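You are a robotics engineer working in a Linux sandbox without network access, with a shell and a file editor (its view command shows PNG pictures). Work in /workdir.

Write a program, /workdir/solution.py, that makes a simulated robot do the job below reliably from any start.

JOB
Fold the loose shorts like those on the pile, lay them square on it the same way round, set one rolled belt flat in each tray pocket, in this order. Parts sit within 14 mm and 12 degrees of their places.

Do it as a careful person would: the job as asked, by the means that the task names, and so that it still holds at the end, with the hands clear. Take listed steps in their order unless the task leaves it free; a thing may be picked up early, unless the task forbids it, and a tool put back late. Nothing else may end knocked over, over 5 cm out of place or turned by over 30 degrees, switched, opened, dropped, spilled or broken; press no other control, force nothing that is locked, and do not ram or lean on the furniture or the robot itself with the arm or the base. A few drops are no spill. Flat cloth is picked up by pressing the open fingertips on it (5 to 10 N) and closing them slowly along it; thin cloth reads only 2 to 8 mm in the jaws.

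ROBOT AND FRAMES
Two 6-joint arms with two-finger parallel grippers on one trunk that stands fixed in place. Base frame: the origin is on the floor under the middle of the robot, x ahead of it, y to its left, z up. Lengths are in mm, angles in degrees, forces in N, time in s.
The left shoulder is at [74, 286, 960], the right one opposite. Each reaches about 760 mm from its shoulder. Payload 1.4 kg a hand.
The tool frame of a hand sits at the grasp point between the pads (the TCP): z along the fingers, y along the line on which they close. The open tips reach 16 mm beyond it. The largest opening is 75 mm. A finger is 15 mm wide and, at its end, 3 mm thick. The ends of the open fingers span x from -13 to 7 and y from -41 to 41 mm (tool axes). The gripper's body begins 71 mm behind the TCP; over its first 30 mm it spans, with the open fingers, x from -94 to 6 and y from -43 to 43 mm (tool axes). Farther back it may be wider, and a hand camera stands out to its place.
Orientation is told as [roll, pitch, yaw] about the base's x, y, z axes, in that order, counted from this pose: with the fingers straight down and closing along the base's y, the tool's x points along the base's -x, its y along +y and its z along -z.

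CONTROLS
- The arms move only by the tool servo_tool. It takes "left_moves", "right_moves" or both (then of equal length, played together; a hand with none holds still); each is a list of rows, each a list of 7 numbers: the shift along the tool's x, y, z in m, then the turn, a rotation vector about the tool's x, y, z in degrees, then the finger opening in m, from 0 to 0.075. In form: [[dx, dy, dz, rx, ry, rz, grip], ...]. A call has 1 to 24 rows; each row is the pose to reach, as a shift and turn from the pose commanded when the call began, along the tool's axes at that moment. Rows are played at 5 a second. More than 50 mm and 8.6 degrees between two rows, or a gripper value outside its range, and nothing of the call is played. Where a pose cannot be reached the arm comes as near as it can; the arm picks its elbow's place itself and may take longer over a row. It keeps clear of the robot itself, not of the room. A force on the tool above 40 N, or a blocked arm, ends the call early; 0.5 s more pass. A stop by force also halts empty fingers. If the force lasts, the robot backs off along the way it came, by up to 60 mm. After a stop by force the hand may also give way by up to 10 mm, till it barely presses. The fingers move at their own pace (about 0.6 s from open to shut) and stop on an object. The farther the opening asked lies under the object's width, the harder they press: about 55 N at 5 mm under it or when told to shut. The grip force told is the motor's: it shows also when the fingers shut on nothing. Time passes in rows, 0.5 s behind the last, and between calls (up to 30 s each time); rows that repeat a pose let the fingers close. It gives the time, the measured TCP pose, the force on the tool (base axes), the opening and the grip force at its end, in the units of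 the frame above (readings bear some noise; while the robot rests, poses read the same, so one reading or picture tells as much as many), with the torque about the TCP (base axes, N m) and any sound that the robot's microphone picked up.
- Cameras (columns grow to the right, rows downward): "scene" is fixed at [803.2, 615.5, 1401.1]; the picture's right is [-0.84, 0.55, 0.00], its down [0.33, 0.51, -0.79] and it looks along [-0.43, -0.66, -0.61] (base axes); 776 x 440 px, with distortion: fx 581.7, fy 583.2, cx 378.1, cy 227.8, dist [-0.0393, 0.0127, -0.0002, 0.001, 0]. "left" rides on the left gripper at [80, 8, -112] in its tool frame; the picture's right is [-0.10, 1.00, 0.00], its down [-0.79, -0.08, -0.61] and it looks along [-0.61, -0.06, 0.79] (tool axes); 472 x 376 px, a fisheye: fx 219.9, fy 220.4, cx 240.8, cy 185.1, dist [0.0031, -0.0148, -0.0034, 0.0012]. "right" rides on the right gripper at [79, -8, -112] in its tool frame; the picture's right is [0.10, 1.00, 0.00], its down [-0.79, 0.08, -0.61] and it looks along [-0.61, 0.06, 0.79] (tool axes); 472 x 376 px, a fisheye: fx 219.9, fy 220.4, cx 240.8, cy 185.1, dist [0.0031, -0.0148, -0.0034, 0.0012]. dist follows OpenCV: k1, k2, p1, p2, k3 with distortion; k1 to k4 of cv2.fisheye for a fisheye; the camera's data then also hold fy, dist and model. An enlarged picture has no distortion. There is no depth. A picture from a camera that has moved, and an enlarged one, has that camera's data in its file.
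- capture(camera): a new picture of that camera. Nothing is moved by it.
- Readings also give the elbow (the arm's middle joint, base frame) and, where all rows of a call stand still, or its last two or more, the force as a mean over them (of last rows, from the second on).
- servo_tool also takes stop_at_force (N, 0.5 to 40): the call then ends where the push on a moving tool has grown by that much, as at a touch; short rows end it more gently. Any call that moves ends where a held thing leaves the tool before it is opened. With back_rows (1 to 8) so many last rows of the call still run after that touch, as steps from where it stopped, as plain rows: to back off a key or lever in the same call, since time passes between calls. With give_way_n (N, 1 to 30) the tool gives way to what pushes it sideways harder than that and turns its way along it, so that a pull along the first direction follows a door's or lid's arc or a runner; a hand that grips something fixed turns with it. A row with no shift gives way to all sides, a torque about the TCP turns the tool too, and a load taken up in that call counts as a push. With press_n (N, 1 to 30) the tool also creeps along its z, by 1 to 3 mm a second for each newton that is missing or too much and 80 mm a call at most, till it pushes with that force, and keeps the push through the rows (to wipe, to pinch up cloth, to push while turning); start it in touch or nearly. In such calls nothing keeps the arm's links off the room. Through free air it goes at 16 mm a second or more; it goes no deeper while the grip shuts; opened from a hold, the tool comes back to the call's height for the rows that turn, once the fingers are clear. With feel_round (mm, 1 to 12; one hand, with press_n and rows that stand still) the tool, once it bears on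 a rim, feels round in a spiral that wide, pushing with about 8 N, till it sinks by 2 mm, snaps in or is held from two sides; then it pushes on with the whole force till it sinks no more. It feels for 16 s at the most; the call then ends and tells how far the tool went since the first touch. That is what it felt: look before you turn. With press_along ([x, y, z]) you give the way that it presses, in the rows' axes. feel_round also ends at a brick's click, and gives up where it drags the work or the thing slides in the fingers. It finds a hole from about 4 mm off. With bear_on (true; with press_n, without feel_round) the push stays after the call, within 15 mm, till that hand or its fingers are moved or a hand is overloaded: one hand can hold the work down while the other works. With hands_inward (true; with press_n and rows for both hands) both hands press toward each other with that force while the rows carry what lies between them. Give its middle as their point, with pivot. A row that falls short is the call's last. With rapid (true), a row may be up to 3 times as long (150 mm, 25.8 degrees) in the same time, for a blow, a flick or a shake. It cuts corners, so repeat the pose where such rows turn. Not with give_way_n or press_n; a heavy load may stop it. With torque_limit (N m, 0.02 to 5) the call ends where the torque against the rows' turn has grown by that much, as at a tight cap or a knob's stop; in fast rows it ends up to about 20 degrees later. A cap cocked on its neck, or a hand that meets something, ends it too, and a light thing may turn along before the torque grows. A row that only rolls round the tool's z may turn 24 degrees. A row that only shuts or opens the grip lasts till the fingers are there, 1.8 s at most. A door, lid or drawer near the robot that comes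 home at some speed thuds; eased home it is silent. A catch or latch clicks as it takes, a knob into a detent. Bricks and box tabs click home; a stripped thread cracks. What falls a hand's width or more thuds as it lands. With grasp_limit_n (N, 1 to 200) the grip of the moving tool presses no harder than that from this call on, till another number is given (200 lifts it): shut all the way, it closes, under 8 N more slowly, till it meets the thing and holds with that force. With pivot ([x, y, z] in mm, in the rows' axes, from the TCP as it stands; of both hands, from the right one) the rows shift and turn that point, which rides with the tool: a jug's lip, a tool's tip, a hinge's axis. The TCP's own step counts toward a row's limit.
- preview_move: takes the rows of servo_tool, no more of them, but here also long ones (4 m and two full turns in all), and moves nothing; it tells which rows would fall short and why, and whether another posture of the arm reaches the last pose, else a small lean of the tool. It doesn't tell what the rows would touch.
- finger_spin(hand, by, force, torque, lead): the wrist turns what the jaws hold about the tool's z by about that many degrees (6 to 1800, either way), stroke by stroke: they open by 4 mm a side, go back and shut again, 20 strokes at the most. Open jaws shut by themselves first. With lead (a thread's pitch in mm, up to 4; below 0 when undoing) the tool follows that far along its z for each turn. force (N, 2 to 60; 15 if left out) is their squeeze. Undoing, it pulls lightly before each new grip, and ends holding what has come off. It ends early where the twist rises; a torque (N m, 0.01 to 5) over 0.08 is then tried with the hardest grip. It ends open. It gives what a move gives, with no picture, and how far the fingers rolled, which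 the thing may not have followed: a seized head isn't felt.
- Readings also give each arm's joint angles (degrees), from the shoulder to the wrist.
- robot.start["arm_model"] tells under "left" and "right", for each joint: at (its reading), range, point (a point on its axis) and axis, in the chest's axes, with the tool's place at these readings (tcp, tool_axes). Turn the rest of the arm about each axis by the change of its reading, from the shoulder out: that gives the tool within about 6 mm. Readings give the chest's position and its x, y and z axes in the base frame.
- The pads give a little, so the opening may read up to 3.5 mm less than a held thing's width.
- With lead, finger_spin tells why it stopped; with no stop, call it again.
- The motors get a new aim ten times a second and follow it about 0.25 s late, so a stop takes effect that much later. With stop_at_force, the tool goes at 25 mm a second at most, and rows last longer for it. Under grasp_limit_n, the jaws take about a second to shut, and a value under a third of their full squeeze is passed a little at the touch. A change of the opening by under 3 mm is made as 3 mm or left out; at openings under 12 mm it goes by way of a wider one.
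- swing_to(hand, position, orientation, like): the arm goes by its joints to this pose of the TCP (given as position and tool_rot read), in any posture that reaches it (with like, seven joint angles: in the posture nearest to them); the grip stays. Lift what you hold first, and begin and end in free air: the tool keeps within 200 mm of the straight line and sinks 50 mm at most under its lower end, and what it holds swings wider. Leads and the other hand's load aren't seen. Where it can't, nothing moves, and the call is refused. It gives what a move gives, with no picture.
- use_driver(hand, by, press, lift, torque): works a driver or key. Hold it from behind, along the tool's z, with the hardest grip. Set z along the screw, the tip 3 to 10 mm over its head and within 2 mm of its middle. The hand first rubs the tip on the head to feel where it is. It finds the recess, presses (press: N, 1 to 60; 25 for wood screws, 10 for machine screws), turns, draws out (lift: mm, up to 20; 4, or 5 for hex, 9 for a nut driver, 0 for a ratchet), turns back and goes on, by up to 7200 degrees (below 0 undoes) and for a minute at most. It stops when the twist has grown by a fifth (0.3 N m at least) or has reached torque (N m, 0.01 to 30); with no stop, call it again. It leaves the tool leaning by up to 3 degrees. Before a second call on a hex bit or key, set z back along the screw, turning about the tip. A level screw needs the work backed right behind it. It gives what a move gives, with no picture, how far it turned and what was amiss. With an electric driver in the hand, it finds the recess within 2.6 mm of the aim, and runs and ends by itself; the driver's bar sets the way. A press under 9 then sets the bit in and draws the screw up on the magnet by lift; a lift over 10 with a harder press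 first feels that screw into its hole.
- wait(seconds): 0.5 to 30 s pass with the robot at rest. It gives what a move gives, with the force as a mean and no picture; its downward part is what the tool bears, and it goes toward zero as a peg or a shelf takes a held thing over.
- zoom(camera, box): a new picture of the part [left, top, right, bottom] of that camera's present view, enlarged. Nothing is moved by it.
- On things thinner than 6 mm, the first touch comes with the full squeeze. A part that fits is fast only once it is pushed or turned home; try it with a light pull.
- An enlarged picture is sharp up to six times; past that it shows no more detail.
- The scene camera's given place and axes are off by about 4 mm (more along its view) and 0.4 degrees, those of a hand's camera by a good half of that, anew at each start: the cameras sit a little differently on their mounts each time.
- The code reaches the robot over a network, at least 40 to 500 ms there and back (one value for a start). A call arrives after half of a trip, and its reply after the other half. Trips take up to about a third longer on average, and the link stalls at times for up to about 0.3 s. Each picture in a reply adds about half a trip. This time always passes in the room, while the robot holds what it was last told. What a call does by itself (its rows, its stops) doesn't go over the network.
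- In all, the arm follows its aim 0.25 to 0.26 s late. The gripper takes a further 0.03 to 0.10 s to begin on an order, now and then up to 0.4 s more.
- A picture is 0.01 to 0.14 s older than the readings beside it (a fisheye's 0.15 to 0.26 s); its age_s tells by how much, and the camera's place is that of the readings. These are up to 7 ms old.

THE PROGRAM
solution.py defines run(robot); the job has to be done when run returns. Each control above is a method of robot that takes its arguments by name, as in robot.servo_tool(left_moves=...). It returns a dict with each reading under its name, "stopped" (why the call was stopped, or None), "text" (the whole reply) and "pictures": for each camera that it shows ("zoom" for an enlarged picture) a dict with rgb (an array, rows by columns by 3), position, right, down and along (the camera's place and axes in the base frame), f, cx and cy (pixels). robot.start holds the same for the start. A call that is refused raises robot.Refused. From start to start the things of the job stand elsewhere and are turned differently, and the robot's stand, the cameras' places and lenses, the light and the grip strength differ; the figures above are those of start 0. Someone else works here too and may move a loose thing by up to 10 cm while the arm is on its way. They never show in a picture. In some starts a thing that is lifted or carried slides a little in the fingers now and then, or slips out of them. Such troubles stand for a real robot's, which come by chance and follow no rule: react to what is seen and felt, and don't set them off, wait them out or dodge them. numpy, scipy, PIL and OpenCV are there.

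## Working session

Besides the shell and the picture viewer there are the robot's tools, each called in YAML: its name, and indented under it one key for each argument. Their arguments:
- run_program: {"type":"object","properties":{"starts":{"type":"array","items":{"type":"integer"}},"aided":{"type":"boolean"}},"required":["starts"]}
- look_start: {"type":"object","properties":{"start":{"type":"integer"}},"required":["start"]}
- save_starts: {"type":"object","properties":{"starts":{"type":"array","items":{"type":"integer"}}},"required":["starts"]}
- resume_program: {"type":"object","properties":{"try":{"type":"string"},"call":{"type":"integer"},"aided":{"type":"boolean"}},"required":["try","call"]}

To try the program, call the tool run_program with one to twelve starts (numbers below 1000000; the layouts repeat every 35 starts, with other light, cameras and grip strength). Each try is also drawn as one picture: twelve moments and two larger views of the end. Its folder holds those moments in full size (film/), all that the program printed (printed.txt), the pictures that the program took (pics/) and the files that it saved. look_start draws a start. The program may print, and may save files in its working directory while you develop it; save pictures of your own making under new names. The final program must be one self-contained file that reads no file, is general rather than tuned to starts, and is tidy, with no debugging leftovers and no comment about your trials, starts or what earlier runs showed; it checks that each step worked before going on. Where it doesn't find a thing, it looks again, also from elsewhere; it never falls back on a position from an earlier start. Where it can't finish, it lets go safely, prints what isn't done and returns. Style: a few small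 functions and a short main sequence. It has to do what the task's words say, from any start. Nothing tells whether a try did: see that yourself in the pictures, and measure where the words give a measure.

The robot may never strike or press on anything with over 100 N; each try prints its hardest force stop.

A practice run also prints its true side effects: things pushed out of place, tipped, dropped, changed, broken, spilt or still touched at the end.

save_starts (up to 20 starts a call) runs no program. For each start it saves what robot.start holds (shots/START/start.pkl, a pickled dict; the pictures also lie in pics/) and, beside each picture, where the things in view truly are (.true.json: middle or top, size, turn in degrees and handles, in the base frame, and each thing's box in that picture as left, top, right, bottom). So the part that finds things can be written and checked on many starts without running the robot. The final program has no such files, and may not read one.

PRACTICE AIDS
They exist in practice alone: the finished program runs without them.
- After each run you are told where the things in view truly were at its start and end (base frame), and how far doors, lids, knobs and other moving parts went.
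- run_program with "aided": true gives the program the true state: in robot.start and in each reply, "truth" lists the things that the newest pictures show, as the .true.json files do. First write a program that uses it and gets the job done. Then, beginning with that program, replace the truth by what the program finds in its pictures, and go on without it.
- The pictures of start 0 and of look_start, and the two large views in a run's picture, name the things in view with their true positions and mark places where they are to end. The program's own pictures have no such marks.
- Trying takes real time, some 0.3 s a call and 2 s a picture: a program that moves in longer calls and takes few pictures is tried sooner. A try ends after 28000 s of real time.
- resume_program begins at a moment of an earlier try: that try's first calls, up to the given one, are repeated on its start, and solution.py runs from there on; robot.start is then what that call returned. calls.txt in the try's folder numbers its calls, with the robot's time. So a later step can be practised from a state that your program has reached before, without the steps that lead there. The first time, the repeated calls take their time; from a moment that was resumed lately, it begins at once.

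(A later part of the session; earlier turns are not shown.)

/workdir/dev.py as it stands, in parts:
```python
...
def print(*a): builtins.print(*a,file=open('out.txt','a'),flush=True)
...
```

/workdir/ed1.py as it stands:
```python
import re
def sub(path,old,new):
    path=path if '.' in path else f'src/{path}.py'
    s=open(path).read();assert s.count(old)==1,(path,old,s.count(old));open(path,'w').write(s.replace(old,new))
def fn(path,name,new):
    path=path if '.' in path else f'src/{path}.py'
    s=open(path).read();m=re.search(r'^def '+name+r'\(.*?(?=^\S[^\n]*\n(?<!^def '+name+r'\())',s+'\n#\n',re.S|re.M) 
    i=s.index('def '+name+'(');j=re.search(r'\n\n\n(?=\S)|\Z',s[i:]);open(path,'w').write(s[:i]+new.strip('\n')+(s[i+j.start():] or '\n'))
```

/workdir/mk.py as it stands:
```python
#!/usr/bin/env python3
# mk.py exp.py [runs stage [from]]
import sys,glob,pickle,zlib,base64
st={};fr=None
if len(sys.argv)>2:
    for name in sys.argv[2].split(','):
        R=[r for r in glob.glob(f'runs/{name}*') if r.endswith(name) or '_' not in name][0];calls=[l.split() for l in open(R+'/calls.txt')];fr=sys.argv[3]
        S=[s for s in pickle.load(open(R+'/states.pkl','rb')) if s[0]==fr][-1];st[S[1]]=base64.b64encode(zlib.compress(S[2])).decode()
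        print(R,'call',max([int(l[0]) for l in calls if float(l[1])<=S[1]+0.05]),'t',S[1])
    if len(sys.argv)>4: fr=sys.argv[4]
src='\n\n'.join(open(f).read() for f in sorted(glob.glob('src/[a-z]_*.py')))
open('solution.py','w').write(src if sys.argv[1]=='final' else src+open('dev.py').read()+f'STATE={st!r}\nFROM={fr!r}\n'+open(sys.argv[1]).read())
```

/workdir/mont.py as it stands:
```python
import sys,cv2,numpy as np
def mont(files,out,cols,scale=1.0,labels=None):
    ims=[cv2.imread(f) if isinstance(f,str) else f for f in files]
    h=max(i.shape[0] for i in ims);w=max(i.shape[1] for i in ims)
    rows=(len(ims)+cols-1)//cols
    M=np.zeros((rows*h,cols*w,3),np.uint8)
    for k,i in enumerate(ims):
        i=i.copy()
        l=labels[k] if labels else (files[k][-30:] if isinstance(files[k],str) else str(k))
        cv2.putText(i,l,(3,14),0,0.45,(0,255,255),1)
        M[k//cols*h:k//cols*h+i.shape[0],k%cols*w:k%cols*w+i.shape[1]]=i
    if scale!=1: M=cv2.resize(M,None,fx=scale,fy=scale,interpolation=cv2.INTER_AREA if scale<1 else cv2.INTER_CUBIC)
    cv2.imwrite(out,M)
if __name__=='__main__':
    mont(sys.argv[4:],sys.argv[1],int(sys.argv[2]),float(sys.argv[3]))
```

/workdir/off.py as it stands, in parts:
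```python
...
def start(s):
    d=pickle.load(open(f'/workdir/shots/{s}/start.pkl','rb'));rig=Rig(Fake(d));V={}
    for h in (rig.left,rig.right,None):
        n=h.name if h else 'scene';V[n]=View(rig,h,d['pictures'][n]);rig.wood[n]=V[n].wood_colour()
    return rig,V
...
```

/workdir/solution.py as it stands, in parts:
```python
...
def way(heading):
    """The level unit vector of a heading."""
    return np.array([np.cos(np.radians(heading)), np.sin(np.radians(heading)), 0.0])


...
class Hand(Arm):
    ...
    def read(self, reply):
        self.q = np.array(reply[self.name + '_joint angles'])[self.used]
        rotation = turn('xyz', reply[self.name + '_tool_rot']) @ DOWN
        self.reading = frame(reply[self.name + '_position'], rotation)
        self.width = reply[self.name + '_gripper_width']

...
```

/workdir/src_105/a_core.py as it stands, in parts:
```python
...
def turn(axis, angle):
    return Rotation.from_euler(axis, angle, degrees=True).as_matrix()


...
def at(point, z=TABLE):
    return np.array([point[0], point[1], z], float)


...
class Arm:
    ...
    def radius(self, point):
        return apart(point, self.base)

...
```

View /workdir/runs/105_start282/film.png

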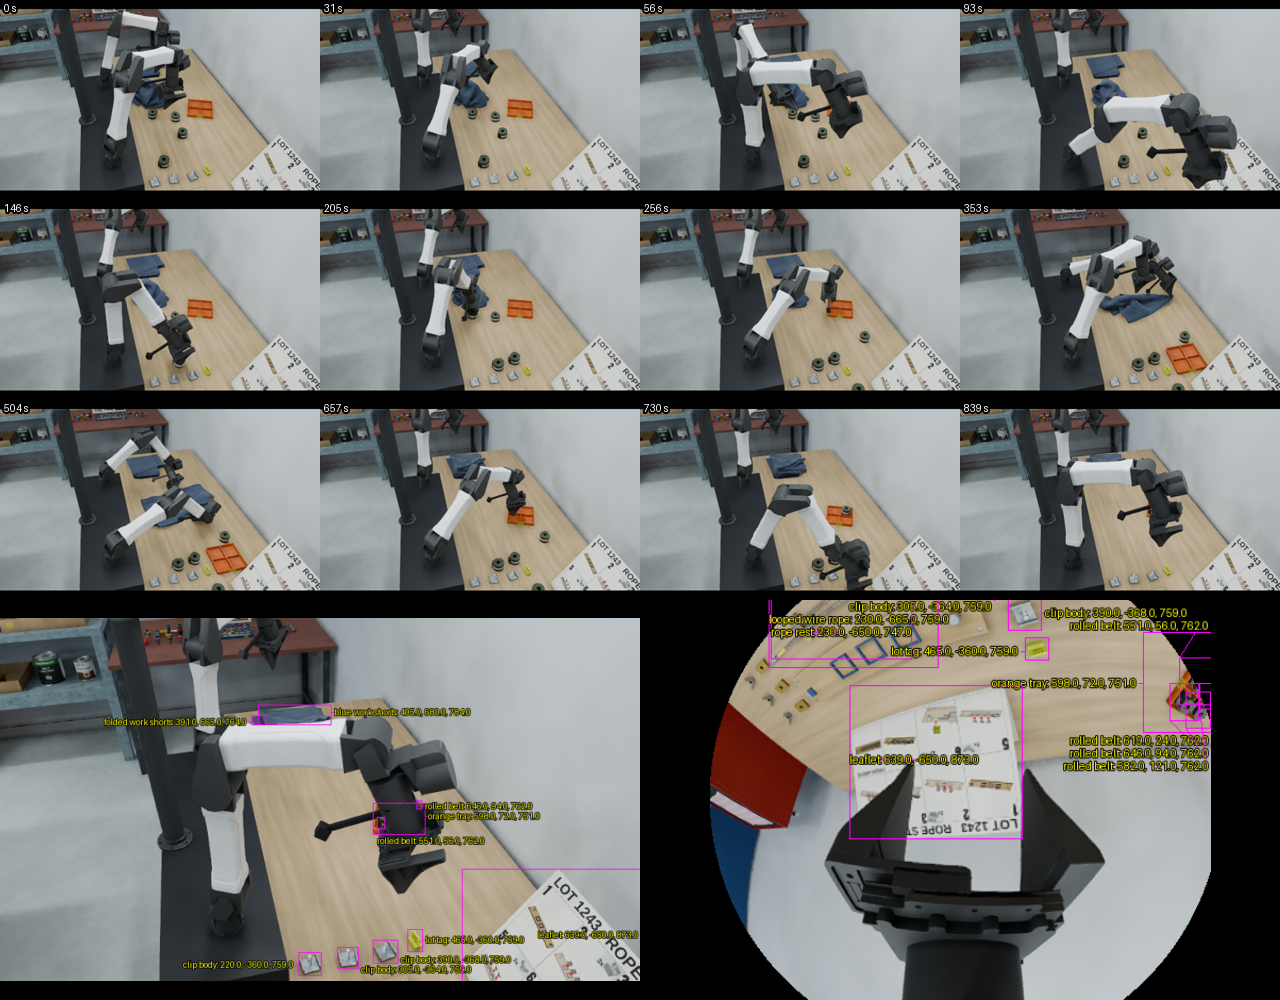

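View /workdir/runs/105_start289/film.png

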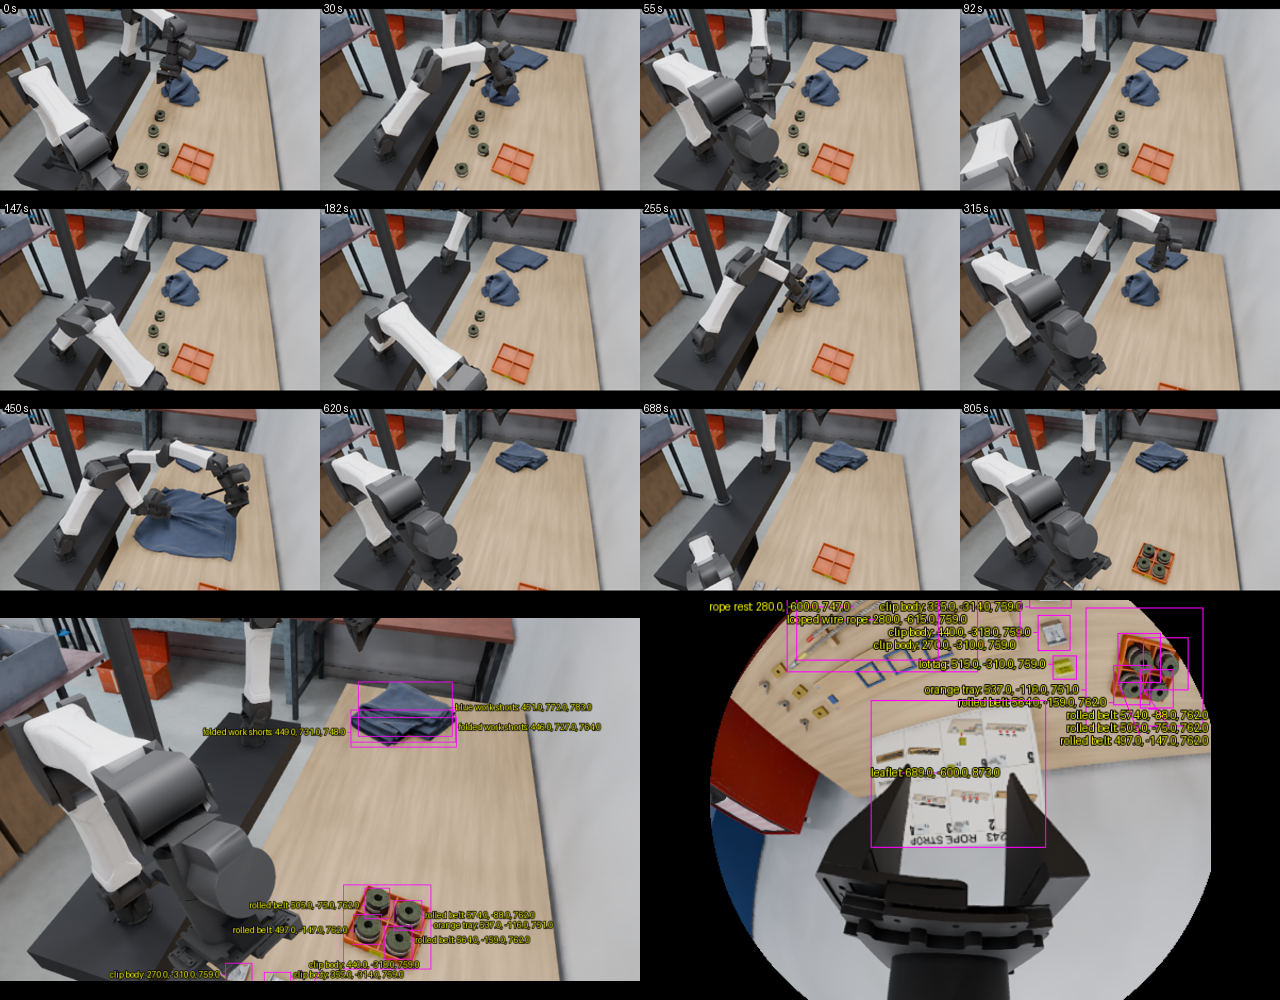

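```bash
cd /workdir && cat t87.py fv.py; ls runs/101_start245 runs/105_start282; tail -5 runs/105_start282/calls.txt | cut -c1-300; diff src_101/e_pile.py src/e_pile.py; timeout 200 python3 t87.py 2>&1 | tail -90
```

```text
from off import *
import re
for run in sys.argv[1].split(','):
  for f in sorted(glob.glob(f'runs/{run}_start*/out.txt')):
    t=open(f).read();m=re.findall(r'lie_of \(..\) -> \(\[(.*?)\] (\S+) \[(.*?)\]\)',t)
    if len(m)<4: continue
    g=lambda x:(np.array(x[0].split(),float),float(x[1]),np.array(x[2].split(),float))
    p,k,r=g(m[0]),g(m[1]),g(m[-1]);R=re.search(r'RESULT centre (\[.*?\])',t)
    tr=re.findall(r'turn expected (\S+) seen (\S+) rigid (\S+)',t)
    print(f[5:-8],'pile',p[0][:2].round(),round(p[1]),'packet size',(k[2]-p[2]).round(),'| off',((r[0]-p[0])@turn('z',p[1]))[:2].round(),'ang',round(r[1]-p[1],1),'size',(r[2]-p[2]).round(),R and R.group(1),'need',round(p[1]-k[1]),' '.join('/'.join(str(round(float(x))) for x in y) for y in tr))
# views of a final run (uncalibrated)
from ov import *
def fviews(run,s):
    R=f'runs/{run}_start{s}/pics';rig=Rig(Fake(pickle.load(open(f'shots/{s%35}/start.pkl','rb'))));V={}
    for f in sorted(glob.glob(R+'/*.png')):
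        n,c=f.split('/')[-1][:-4].split('_');p=json.load(open(f[:-3]+'json'));p['rgb']=cv2.imread(f)[...,::-1].copy()
        h={'left':rig.left,'right':rig.right,'scene':None}[c]
        if h: h.width=0
        v=View(rig,h,p);v.truth=None;v.n=int(n)
        if int(n)>0:
            if c not in rig.wood: rig.wood[c]=v.wood_colour()
            V[int(n)]=v
    return rig,V
if __name__=='__main__':
    ims=[];lab=[]
    for a in sys.argv[4:]:
        run,s,ns=a.split(':');rig,V=fviews(run,int(s))
        for n in ns.split(','): ims.append(V[int(n)].rgb[...,::-1]);lab.append(f'{s} {n}')
    mont(ims,sys.argv[1],int(sys.argv[2]),float(sys.argv[3]),lab)
runs/101_start245:
calls.txt
film
film.png
pics
printed.txt
solution.py

runs/105_start282:
calls.txt
film
film.png
pics
printed.txt
solution.py
555 834.3 s servo_tool
556 835.6 s wait
557 835.8 s capture
558 837.0 s servo_tool
559 838.6 s swing_to
108c108
<             goal = place + turn('z', facing - heading) @ (held - middle) + turn('z', facing) @ [4, 10, 0]
---
>             goal = place + turn('z', facing - heading) @ (held - middle) + turn('z', facing) @ [4, 12, 0]
Traceback (most recent call last):
  File "/workdir/t87.py", line 3, in <module>
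    for run in sys.argv[1].split(','):
               ~~~~~~~~^^^
IndexError: list index out of range
```

```bash
cd /workdir && ls runs | cut -d_ -f1 | uniq -c | tail -22 | tr '\n' ' '; python3 t87.py 085,086,087,088,089,090,091,092,097,098,099,100 | cut -c1-220; cat src/d_cloth.py | sed -n '/^def outline_below/,/^def /p;/^def scoop/,/^def /p;/^def outline_in/,/^def /p;/^def rim/,/^def /p'
```

```text
      1 083       1 084       6 085       6 086       1 087       6 088       3 089       2 090       1 091       6 092      12 093      12 094      12 095      12 096      12 097      12 099       1 100      12 101       2 102       1 103       6 104      12 105 085_start0 pile [502. 578.] -6 packet size [-11.   1.] | off [ -3. -11.] ang 0.1 size [-3. 19.] [-14, 12, 19] need -5 -55/-68/-62 -61/-46/-43 -19/-17/-12
085_start14 pile [412. 939.] 6 packet size [-12. -39.] | off [-2. 15.] ang 7.2 size [36. 22.] [-5, 36, 21] need 6 -52/-27/-17 -14/-5/4 7/6/15
085_start18 pile [411. 797.] 23 packet size [-14.   2.] | off [ -6. -11.] ang 0.3 size [-10.  17.] [-9, 8, 19] need 25 -48/-38/-31 -22/-12/-5 12/13/22
085_start2 pile [391. 671.] 5 packet size [-6. -8.] | off [-4. -9.] ang -0.3 size [-1. 17.] [-11, 2, 19] need 5 -49/-59/-56 -47/-39/-39 -15/-11/-11
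085_start5 pile [530. 434.] -2 packet size [28. 54.] | off [-13. -21.] ang -2.9 size [29. 51.] [-11, 16, 19] need -6 -58/-70/-69 -71/-59/-59 -35/-34/-34
086_start12 pile [551. 667.] 2 packet size [ -9. -13.] | off [-2.  4.] ang 2.3 size [-3. -3.] [-11, 25, 20] need -1 -83/-81/-72 -39/-40/-37 -19/-19/-14 -6/-13/1
086_start27 pile [490. 844.] -3 packet size [-8. -6.] | off [-10. -12.] ang -3.2 size [ 4. 20.] [-15, 8, 22] need -6 -55/-62/-60 -33/-41/-41 -24/-18/-20 1/0/1
086_start31 pile [486. 777.] -10 packet size [ 4. -4.] | off [-8. -5.] ang -5.6 size [10. 12.] [-21, 20, 19] need -12 -60/-62/-63 -32/-39/-36 -30/-20/-20 0/-2/1
086_start40 pile [528. 433.] -3 packet size [-2. -8.] | off [-6. -5.] ang -0.6 size [1. 9.] [-18, 17, 19] need -3 -84/-74/-66 -45/-43/-36 -19/-16/-12 2/-1/5
086_start49 pile [410. 938.] 7 packet size [41. 40.] | off [ 11. -10.] ang -0.3 size [29.  4.] [16, 24, 24] need -7 -39/-49/-50 -23/-30/-30 -20/-11/-12 -10/0/-4
088_start56 pile [508. 593.] 9 packet size [-22. -30.] | off [-0.  1.] ang 0.8 size [-8. -8.] [-6, 16, 20] need 7 -82/-78/-74 -34/-38/-36 -14/-13/-11 3/1/8
088_start69 pile [447. 881.] 0 packet size [ 13. -25.] | off [6. 3.] ang -0.3 size [22. -7.] [1, 23, 21] need -8 -54/-66/-67 -35/-48/-49 -28/-24/-23 -5/-9/2
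088_start74 pile [494. 843.] 5 packet size [  4. -12.] | off [ -5. -16.] ang -2.0 size [10. 24.] [-15, 4, 19] need 3 -55/-63/-60 -24/-30/-32 -17/-9/-11 11/9/13
092_start43 pile [535. 705.] 14 packet size [  0. -11.] | off [2. 2.] ang 2.2 size [2. 2.] [-9, 23, 19] need 11 -72/-65/-58 -23/-25/-17 -6/-5/3 9/3/19
092_start45 pile [519. 687.] -2 packet size [-17. -26.] | off [-1.  2.] ang 2.0 size [-6. -5.] [-4, 25, 20] need -7 -83/-78/-76 -44/-46/-44 -23/-15/-16 4/-10/4
092_start46 pile [477. 661.] 8 packet size [-14.   1.] | off [0. 7.] ang 1.8 size [-5. 12.] [-7, 32, 19] need 8 -69/-69/-64 -25/-29/-27 -11/-12/-8 0/-6/6
092_start50 pile [470. 782.] -2 packet size [23.  1.] | off [ 7. -0.] ang 4.4 size [20. 22.] [-5, 23, 19] need -7 -61/-64/-61 -30/-37/-34 -26/-20/-18 -1/-8/5
099_start151 pile [476. 663.] 8 packet size [-10.   0.] | off [0. 6.] ang 4.3 size [ 3. 20.] [-9, 34, 19] need 5 -71/-73/-65 -41/-45/-40 -16/-18/-11 -4/-13/1
099_start152 pile [554. 664.] 1 packet size [-13.  -7.] | off [-2.  7.] ang 4.2 size [ 1. 11.] [-5, 28, 19] need -2 -80/-78/-72 -48/-49/-43 -24/-22/-18 -7/-14/-2
099_start153 pile [623. 648.] -1 packet size [-9.  5.] | off [4. 4.] ang 3.7 size [16. 22.] [-6, 33, 20] need -4 -90/-82/-76 -49/-43/-36 -22/-18/-13 -3/-7/0
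099_start156 pile [492. 678.] -24 packet size [  4. -13.] | off [ 0. 12.] ang 2.7 size [15. 14.] [-2, 36, 20] need -30 -57/-57/-51 -54/-59/-52 -44/-36/-32 -24/-24/-20
099_start160 pile [524. 657.] -18 packet size [2. 1.] | off [ 7. 11.] ang 3.1 size [20. 17.] [-8, 41, 19] need -24 -69/-67/-64 -55/-55/-50 -39/-31/-30 -18/-22/-17
099_start162 pile [407. 742.] 11 packet size [-14.   5.] | off [ 1. -2.] ang 2.2 size [ 1. 19.] [-1, 26, 19] need 10 -52/-56/-55 -29/-34/-33 -10/-8/-8 6/3/9
099_start163 pile [548. 564.] -1 packet size [5. 3.] | off [-4.  9.] ang 2.3 size [ 5. 22.] [-16, 41, 20] need -6 -84/-77/-73 -56/-52/-45 -28/-26/-20 -11/-19/-8
099_start164 pile [541. 626.] 12 packet size [-19.   3.] | off [-1.  5.] ang 3.2 size [-1. 24.] [-14, 33, 19] need 10 -80/-74/-68 -40/-41/-33 -11/-13/-6 2/-7/6
099_start167 pile [488. 844.] -3 packet size [-13.  -3.] | off [ 5. 15.] ang 4.6 size [22. 24.] [-1, 41, 20] need -5 -52/-55/-51 -34/-36/-29 -18/-10/-5 2/0/7
099_start168 pile [474. 668.] -6 packet size [11. -4.] | off [ 1. -6.] ang -0.5 size [11. 10.] [-10, 20, 20] need -9 -63/-60/-60 -44/-48/-49 -27/-26/-26 -13/-14/-12
099_start189 pile [414. 938.] 7 packet size [57. -8.] | off [ 1. -2.] ang -4.9 size [58.  6.] [8, 13, 23] need -4 -63/-73/-76 -47/-54/-60 -31/-23/-27 -10/-18/-10
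def rim(outline, point, heading):
    """Where the line from a point along a heading leaves the outline."""
    along, across = ((outline - point[:2]) @ turn('z', heading)[:2, :2]).T
    return at(point) + along[abs(across) < abs(across).min() + 5].max() * way(heading)


def crotch_of(outline):
def outline_in(world, views, middle, z):
    """The outline of the cloth that the views show about the middle."""
    mask = (vote(views, z, is_cloth) > 0.5) & (~world.pile_area | (apart(middle, world.pile) < 100))
    found = [BENCH.points(outline) for outline in outlines(mask, 1500)]
    if not found:
        raise Trouble('the shorts were lost from sight')
    return min(found, key=lambda outline: apart(middle_of(outline), middle))


def sight_shorts(rig, world, middle, z=TABLE + 4):
def outline_below(rig, world, middle, z):
    """The outline of the cloth about the middle, seen from above by the left hand."""
    sideways = way(rig.left.bearing(middle) + 90)
    views = [overlook(rig, rig.left, at(middle + s * sideways, z), 350) for s in (-80, 80)]
    return outline_in(world, views, middle, z)


def find_loose_corner(rig, world):
def scoop(rig, edges, opening, depth, feeler=None):
    """Slide the lower fingers under the edges and grip. The feeler first finds the table's height by touch."""
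    def poses(inside, height, width=opening):
        return edge_poses(edges, inside, height, width)

    if not (rig.move(poses(-22, 90), load=0) and rig.move(poses(-22, 25), hold=1)):
        return
    rig.settle(*edges)
    rig.move(poses(-22, 0), rows=5, hold=1)
    if feeler in edges:
        feel_table(rig, feeler, poses(-22, 0)[feeler])
    for height in (0, 3, 6):  # a fingertip that sticks on the table comes free higher up
        slid = rig.move(poses(depth, height), rows=3 if height else 8, hold=1)
        if slid and all(apart(hand.goal[0], hand.pose()[0]) < 12 for hand in edges):
            break
    shut(rig, poses(depth, 2.5, 0), rows=4, hold=2)
    rig.move(poses(depth - 10, 19, 0), rows=3)
    for hand in edges:
        hand.trim = np.zeros(3)


def withdraw(rig, edges, opening, depth):
```

```bash
cd /workdir && python3 fe.py 101 245,250,252,255,256,259,263,264,267,271,275,278; python3 t87.py 097 | cut -c1-200
```

```text
245 pile [517. 593.] -4.3 [290. 310.] result [1. 3.] 4.3 [ 2. 26.]
250 pile [542. 440.] -2.0 [282. 309.] result [-12.  -5.] -3.6 [ 2. 23.]
252 pile [506. 598.] 9.7 [290. 320.] result [-3. -2.] -1.0 [ 4. 13.]
255 pile [529. 697.] -0.3 [281. 315.] result [ 5. -0.] -0.7 [ 7. -4.]
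256 pile [471. 662.] 8.4 [276. 301.] result [  1. -13.] 1.7 [-8. 23.]
259 pile [416. 920.] 4.4 [266. 303.] result [1. 6.] -2.4 [23.  2.]
264 pile [515. 627.] 10.2 [277. 307.] result [-7. -6.] -1.0 [-6. 14.]
267 pile [408. 751.] 12.2 [290. 308.] result [-2. -5.] -0.2 [-3. 22.]
271 pile [498. 634.] -9.8 [277. 310.] result [3. 7.] 1.4 [ 2. 13.]
275 pile [515. 831.] -3.1 [253. 283.] result [-12.   9.] -0.8 [-4.  2.]
278 pile [429. 698.] 3.3 [278. 306.] result [ -3. -10.] -0.7 [ 5. 24.]
```

View /workdir/v/a.png

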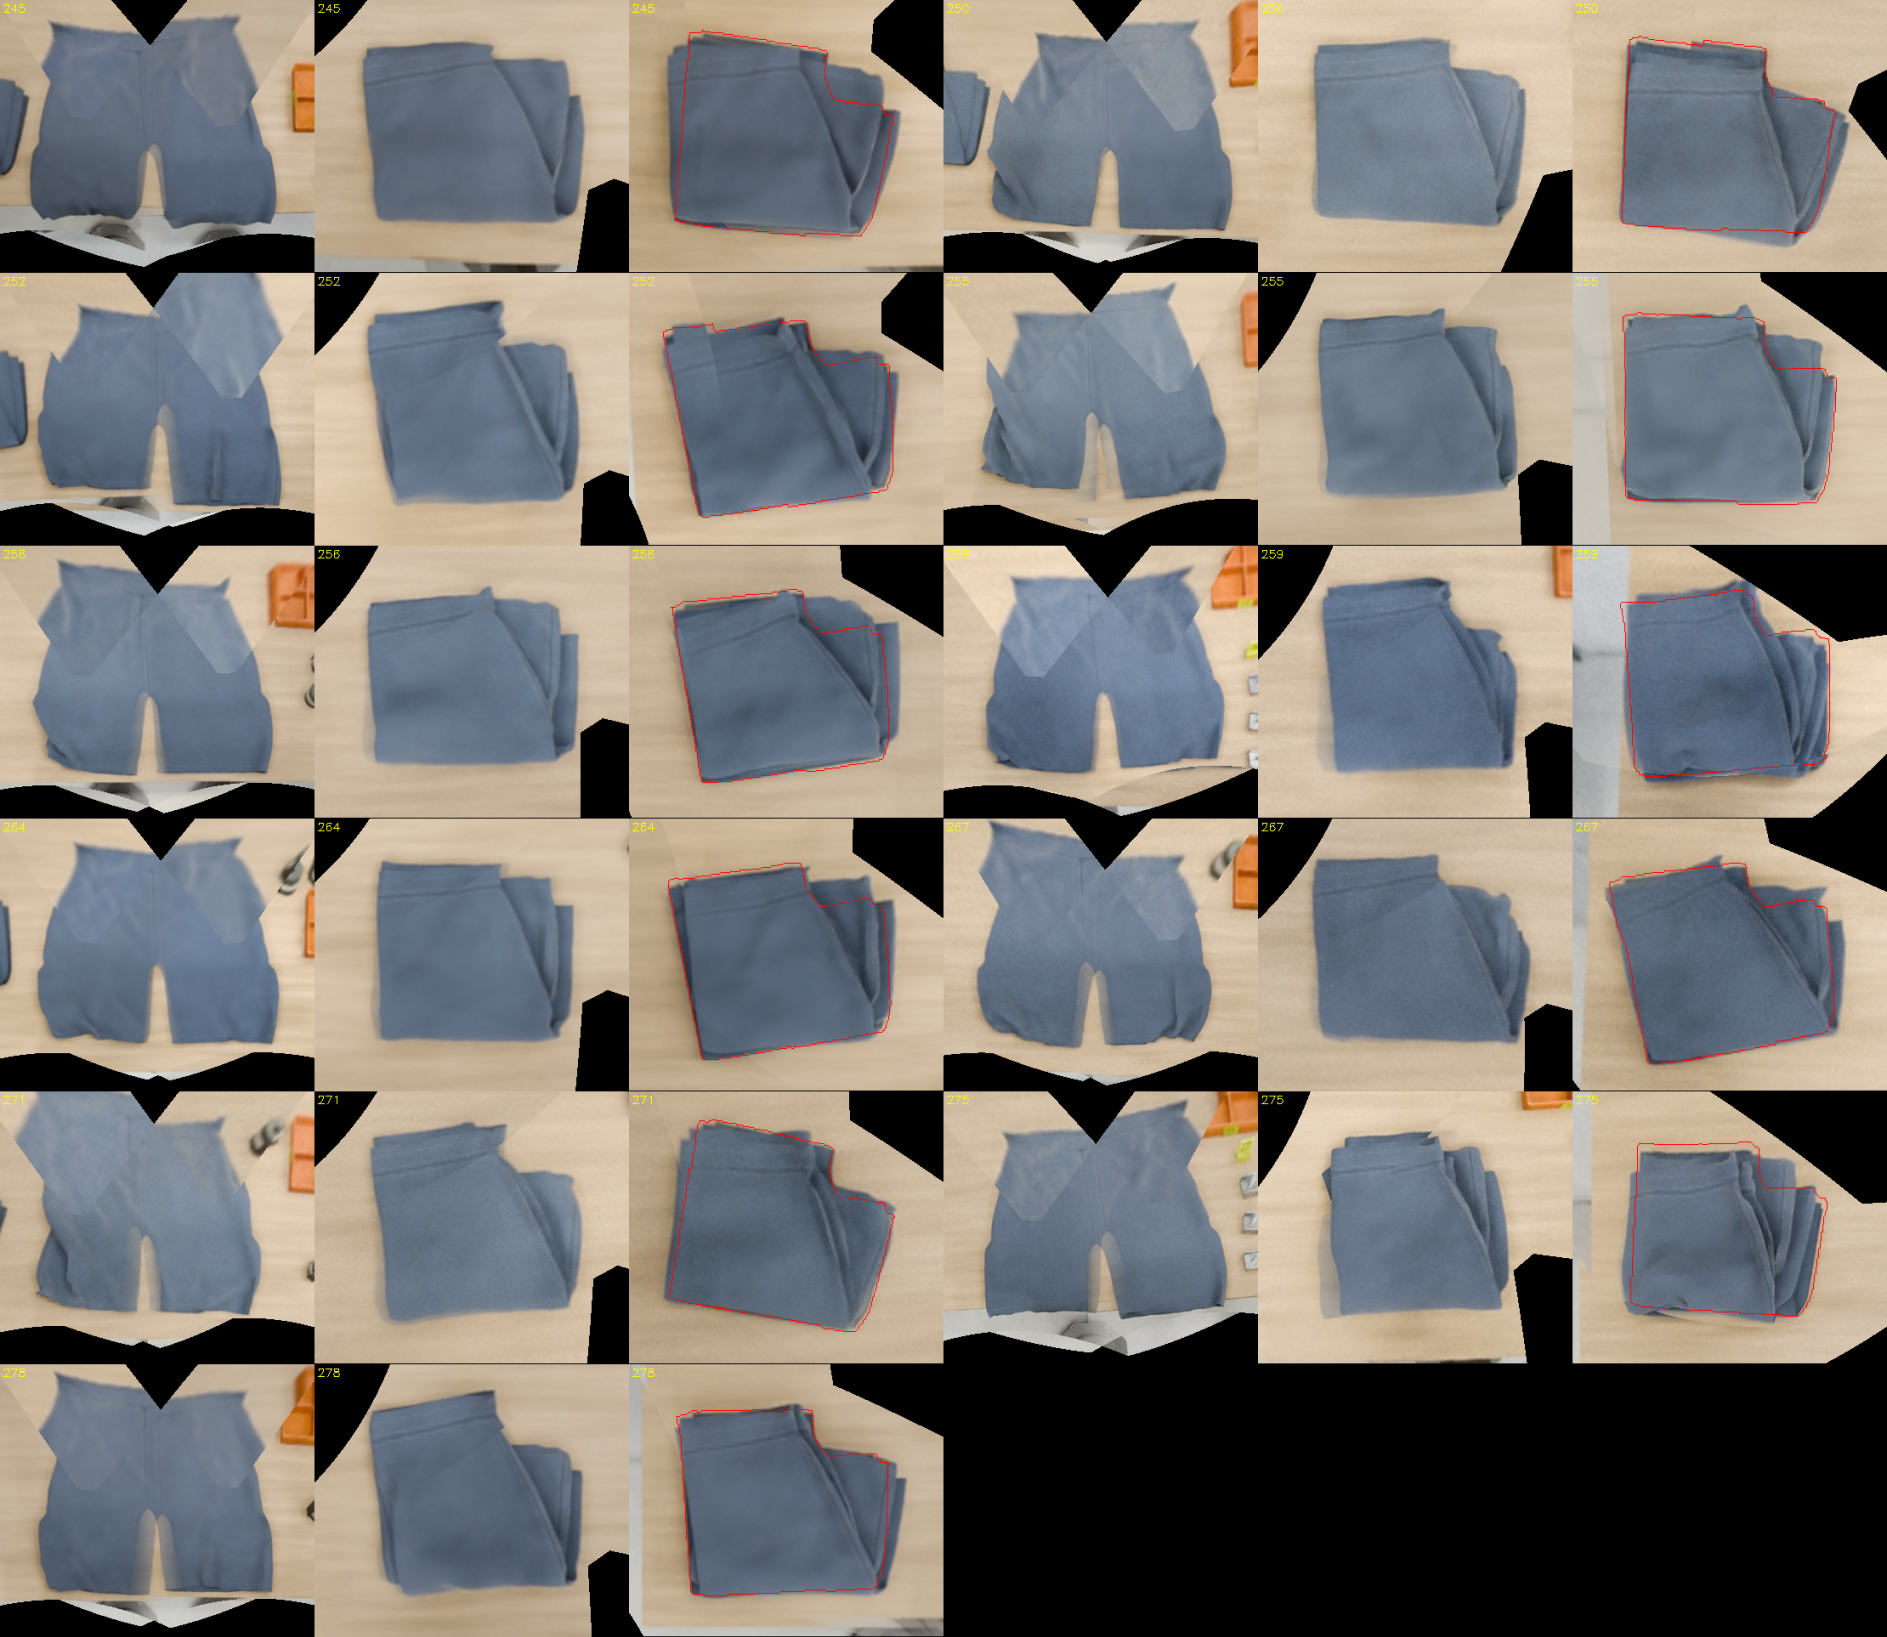

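```bash
cd /workdir && python3 - <<'E'
from off import *
rig,_=start(0)
# name, pile x,y,heading, camera offset y (as with aim 12), offset x, angle
D=[(245,517,593,-4,5,1,4.3),(250,542,440,-2,-3,-12,-3.6),(252,506,598,10,0,-3,-1),(255,529,697,0,2,5,-.7),(256,471,662,8,-11,1,1.7),(259,416,930,5,8,1,-2.4),(264,515,627,10,-4,-7,-1),(267,408,751,12,-3,-2,-.2),(271,498,634,-10,9,3,1.4),(275,515,831,-3,11,-12,-.8),(278,429,698,3,-8,-3,-.7),
(281,473,581,-3,-1,-16,-4.7),(282,391,665,5,-5,9,2),(283,517,650,11,-3,-11,-.6),(284,494,837,6,4,-1,1),(286,487,877,1,11,-2,6.4),(288,540,700,14,3,0,2.1),(289,446,727,-23,15,-4,1),(292,556,660,2,-6,-11,-3.7),(293,626,642,-1,-4,-3,.7),(295,472,776,-2,1,2,1.3),(296,494,675,-24,9,-3,1.3),(298,412,791,23,7,-3,4.4)]
A=[];Y=[]
for s,x,y,h,oy,ox,a in D:
    for inset in range(45,95,5):
        g=at((x,y))+turn('z',h)@[-123+4,155-inset+12,0]
        if rig.left.radius(g)<750: break
    print(s,h,inset,int(rig.left.radius(g)),oy,ox,a);A.append([1,max(0,-h),inset-45]);Y.append([oy,ox,a])
A=np.array(A,float);Y=np.array(Y,float);c=np.linalg.lstsq(A,Y,rcond=None)[0];print(c,Y.std(0),(Y-A@c).std(0))
E
```

```text
245 -4 45 546 5 1 4.3
250 -2 45 453 -3 -12 -3.6
252 10 45 502 0 -3 -1
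255 0 45 625 2 5 -0.7
256 8 45 541 -11 1 1.7
259 5 75 747 8 1 -2.4
264 10 45 531 -4 -7 -1
267 12 45 583 -3 -2 -0.2
271 -10 45 585 9 3 1.4
275 -3 45 742 11 -12 -0.8
278 3 45 568 -8 -3 -0.7
281 -3 45 507 -1 -16 -4.7
282 5 45 517 -5 9 2
283 11 45 547 -3 -11 -0.6
284 6 45 713 4 -1 1
286 1 60 747 11 -2 6.4
288 14 45 593 3 0 2.1
289 -23 45 669 15 -4 1
292 2 45 605 -6 -11 -3.7
293 -1 45 647 -4 -3 0.7
295 -2 45 671 1 2 1.3
296 -24 45 653 9 -3 1.3
298 23 45 589 7 -3 4.4
[[-1.13 -3.36  0.2 ]
 [ 0.62  0.    0.04]
 [ 0.41  0.13  0.01]] [6.74 5.93 2.58] [4.89 5.86 2.57]
```

```bash
cd /workdir && python3 - <<'E'
from off import *
rig,_=start(0)
D=[(245,517,593,-4,5),(250,542,440,-2,-3),(252,506,598,10,0),(255,529,697,0,2),(256,471,662,8,-11),(259,416,930,5,8),(264,515,627,10,-4),(267,408,751,12,-3),(271,498,634,-10,9),(275,515,831,-3,11),(278,429,698,3,-8),
(281,473,581,-3,-1),(282,391,665,5,-5),(283,517,650,11,-3),(284,494,837,6,4),(286,487,877,1,11),(288,540,700,14,3),(289,446,727,-23,15),(292,556,660,2,-6),(293,626,642,-1,-4),(295,472,776,-2,1),(296,494,675,-24,9),(298,412,791,23,7)]
T=[(281,473,581,-3,24),(282,391,665,5,14),(283,517,650,11,26),(284,494,837,6,22),(286,487,877,1,40),(288,540,700,14,29),(289,446,727,-23,43),(292,556,660,2,19),(293,626,642,-1,24),(295,472,776,-2,24),(296,494,675,-24,38),(298,412,791,23,33),
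(151,476,663,8,34-4),(152,554,664,1,28-4),(153,623,648,-1,33-4),(156,492,678,-24,36-4),(160,524,657,-18,41-4),(162,407,742,11,26-4),(163,548,564,-1,41-4),(164,541,626,12,33-4),(167,488,844,-3,41-4),(168,474,668,-6,20-4)]
for D in (D,T):
  A=[];Y=[]
  for s,x,y,h,oy in D:
    for inset in range(45,95,5):
        g=at((x,y))+turn('z',h)@[-123+4,155-inset+12,0]
        if rig.left.radius(g)<750: break
    A.append([1,max(0,-h),max(0,rig.left.radius(g)-650)]);Y.append(oy)
  A=np.array(A,float);Y=np.array(Y,float);c=np.linalg.lstsq(A,Y,rcond=None)[0];print(c,Y.std(0),(Y-A@c).std(0),np.sqrt(np.diag(np.linalg.inv(A.T@A)))*(Y-A@c).std())
E
```

```text
[-2.36  0.61  0.12] 6.735623210795507 3.914570830258826 [1.01 0.12 0.02]
[24.77  0.5   0.1 ] 7.726336841721019 5.947727336213237 [1.61 0.15 0.04]
```

```bash
cd /workdir && cat > ed16.py <<'E'
exec(open('ed1.py').read())
sub('e_pile','''turn('z', facing) @ [4, 12, 0]
            if hand.radius(goal) < 750:
                break
''','''turn('z', facing) @ [4, 13, 0]
            if hand.radius(goal) < 750:
                break
        # the packet lags less behind its corner when it is turned right or towed far
        goal -= (0.5 * max(0, heading - facing - 3) + 0.1 * max(0, hand.radius(goal) - 650)) * way(facing + 90)
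''')
E
python3 ed16.py && ./mk.py final && cp solution.py final_106.py && cp -r src src_106 && diff final_105.py final_106.py; awk 'length>120' solution.py; python3 - <<'E'
from off import *
g=at((1,2))+turn('z',3)@(at((3,4))-at((1,1)))+turn('z',3)@[4,13,0]
g-=(0.5*max(0,np.float64(10))+0.1*max(0,-4.))*way(93.);print(g,g.dtype)
E
```

```text
1619c1619
<             goal = place + turn('z', facing - heading) @ (held - middle) + turn('z', facing) @ [4, 12, 0]
---
>             goal = place + turn('z', facing - heading) @ (held - middle) + turn('z', facing) @ [4, 13, 0]
1621a1622,1623
>         # the packet lags less behind its corner when it is turned right or towed far
>         goal -= (0.5 * max(0, heading - facing - 3) + 0.1 * max(0, hand.radius(goal) - 650)) * way(facing + 90)
[  6.42  13.3  740.  ] float64
```

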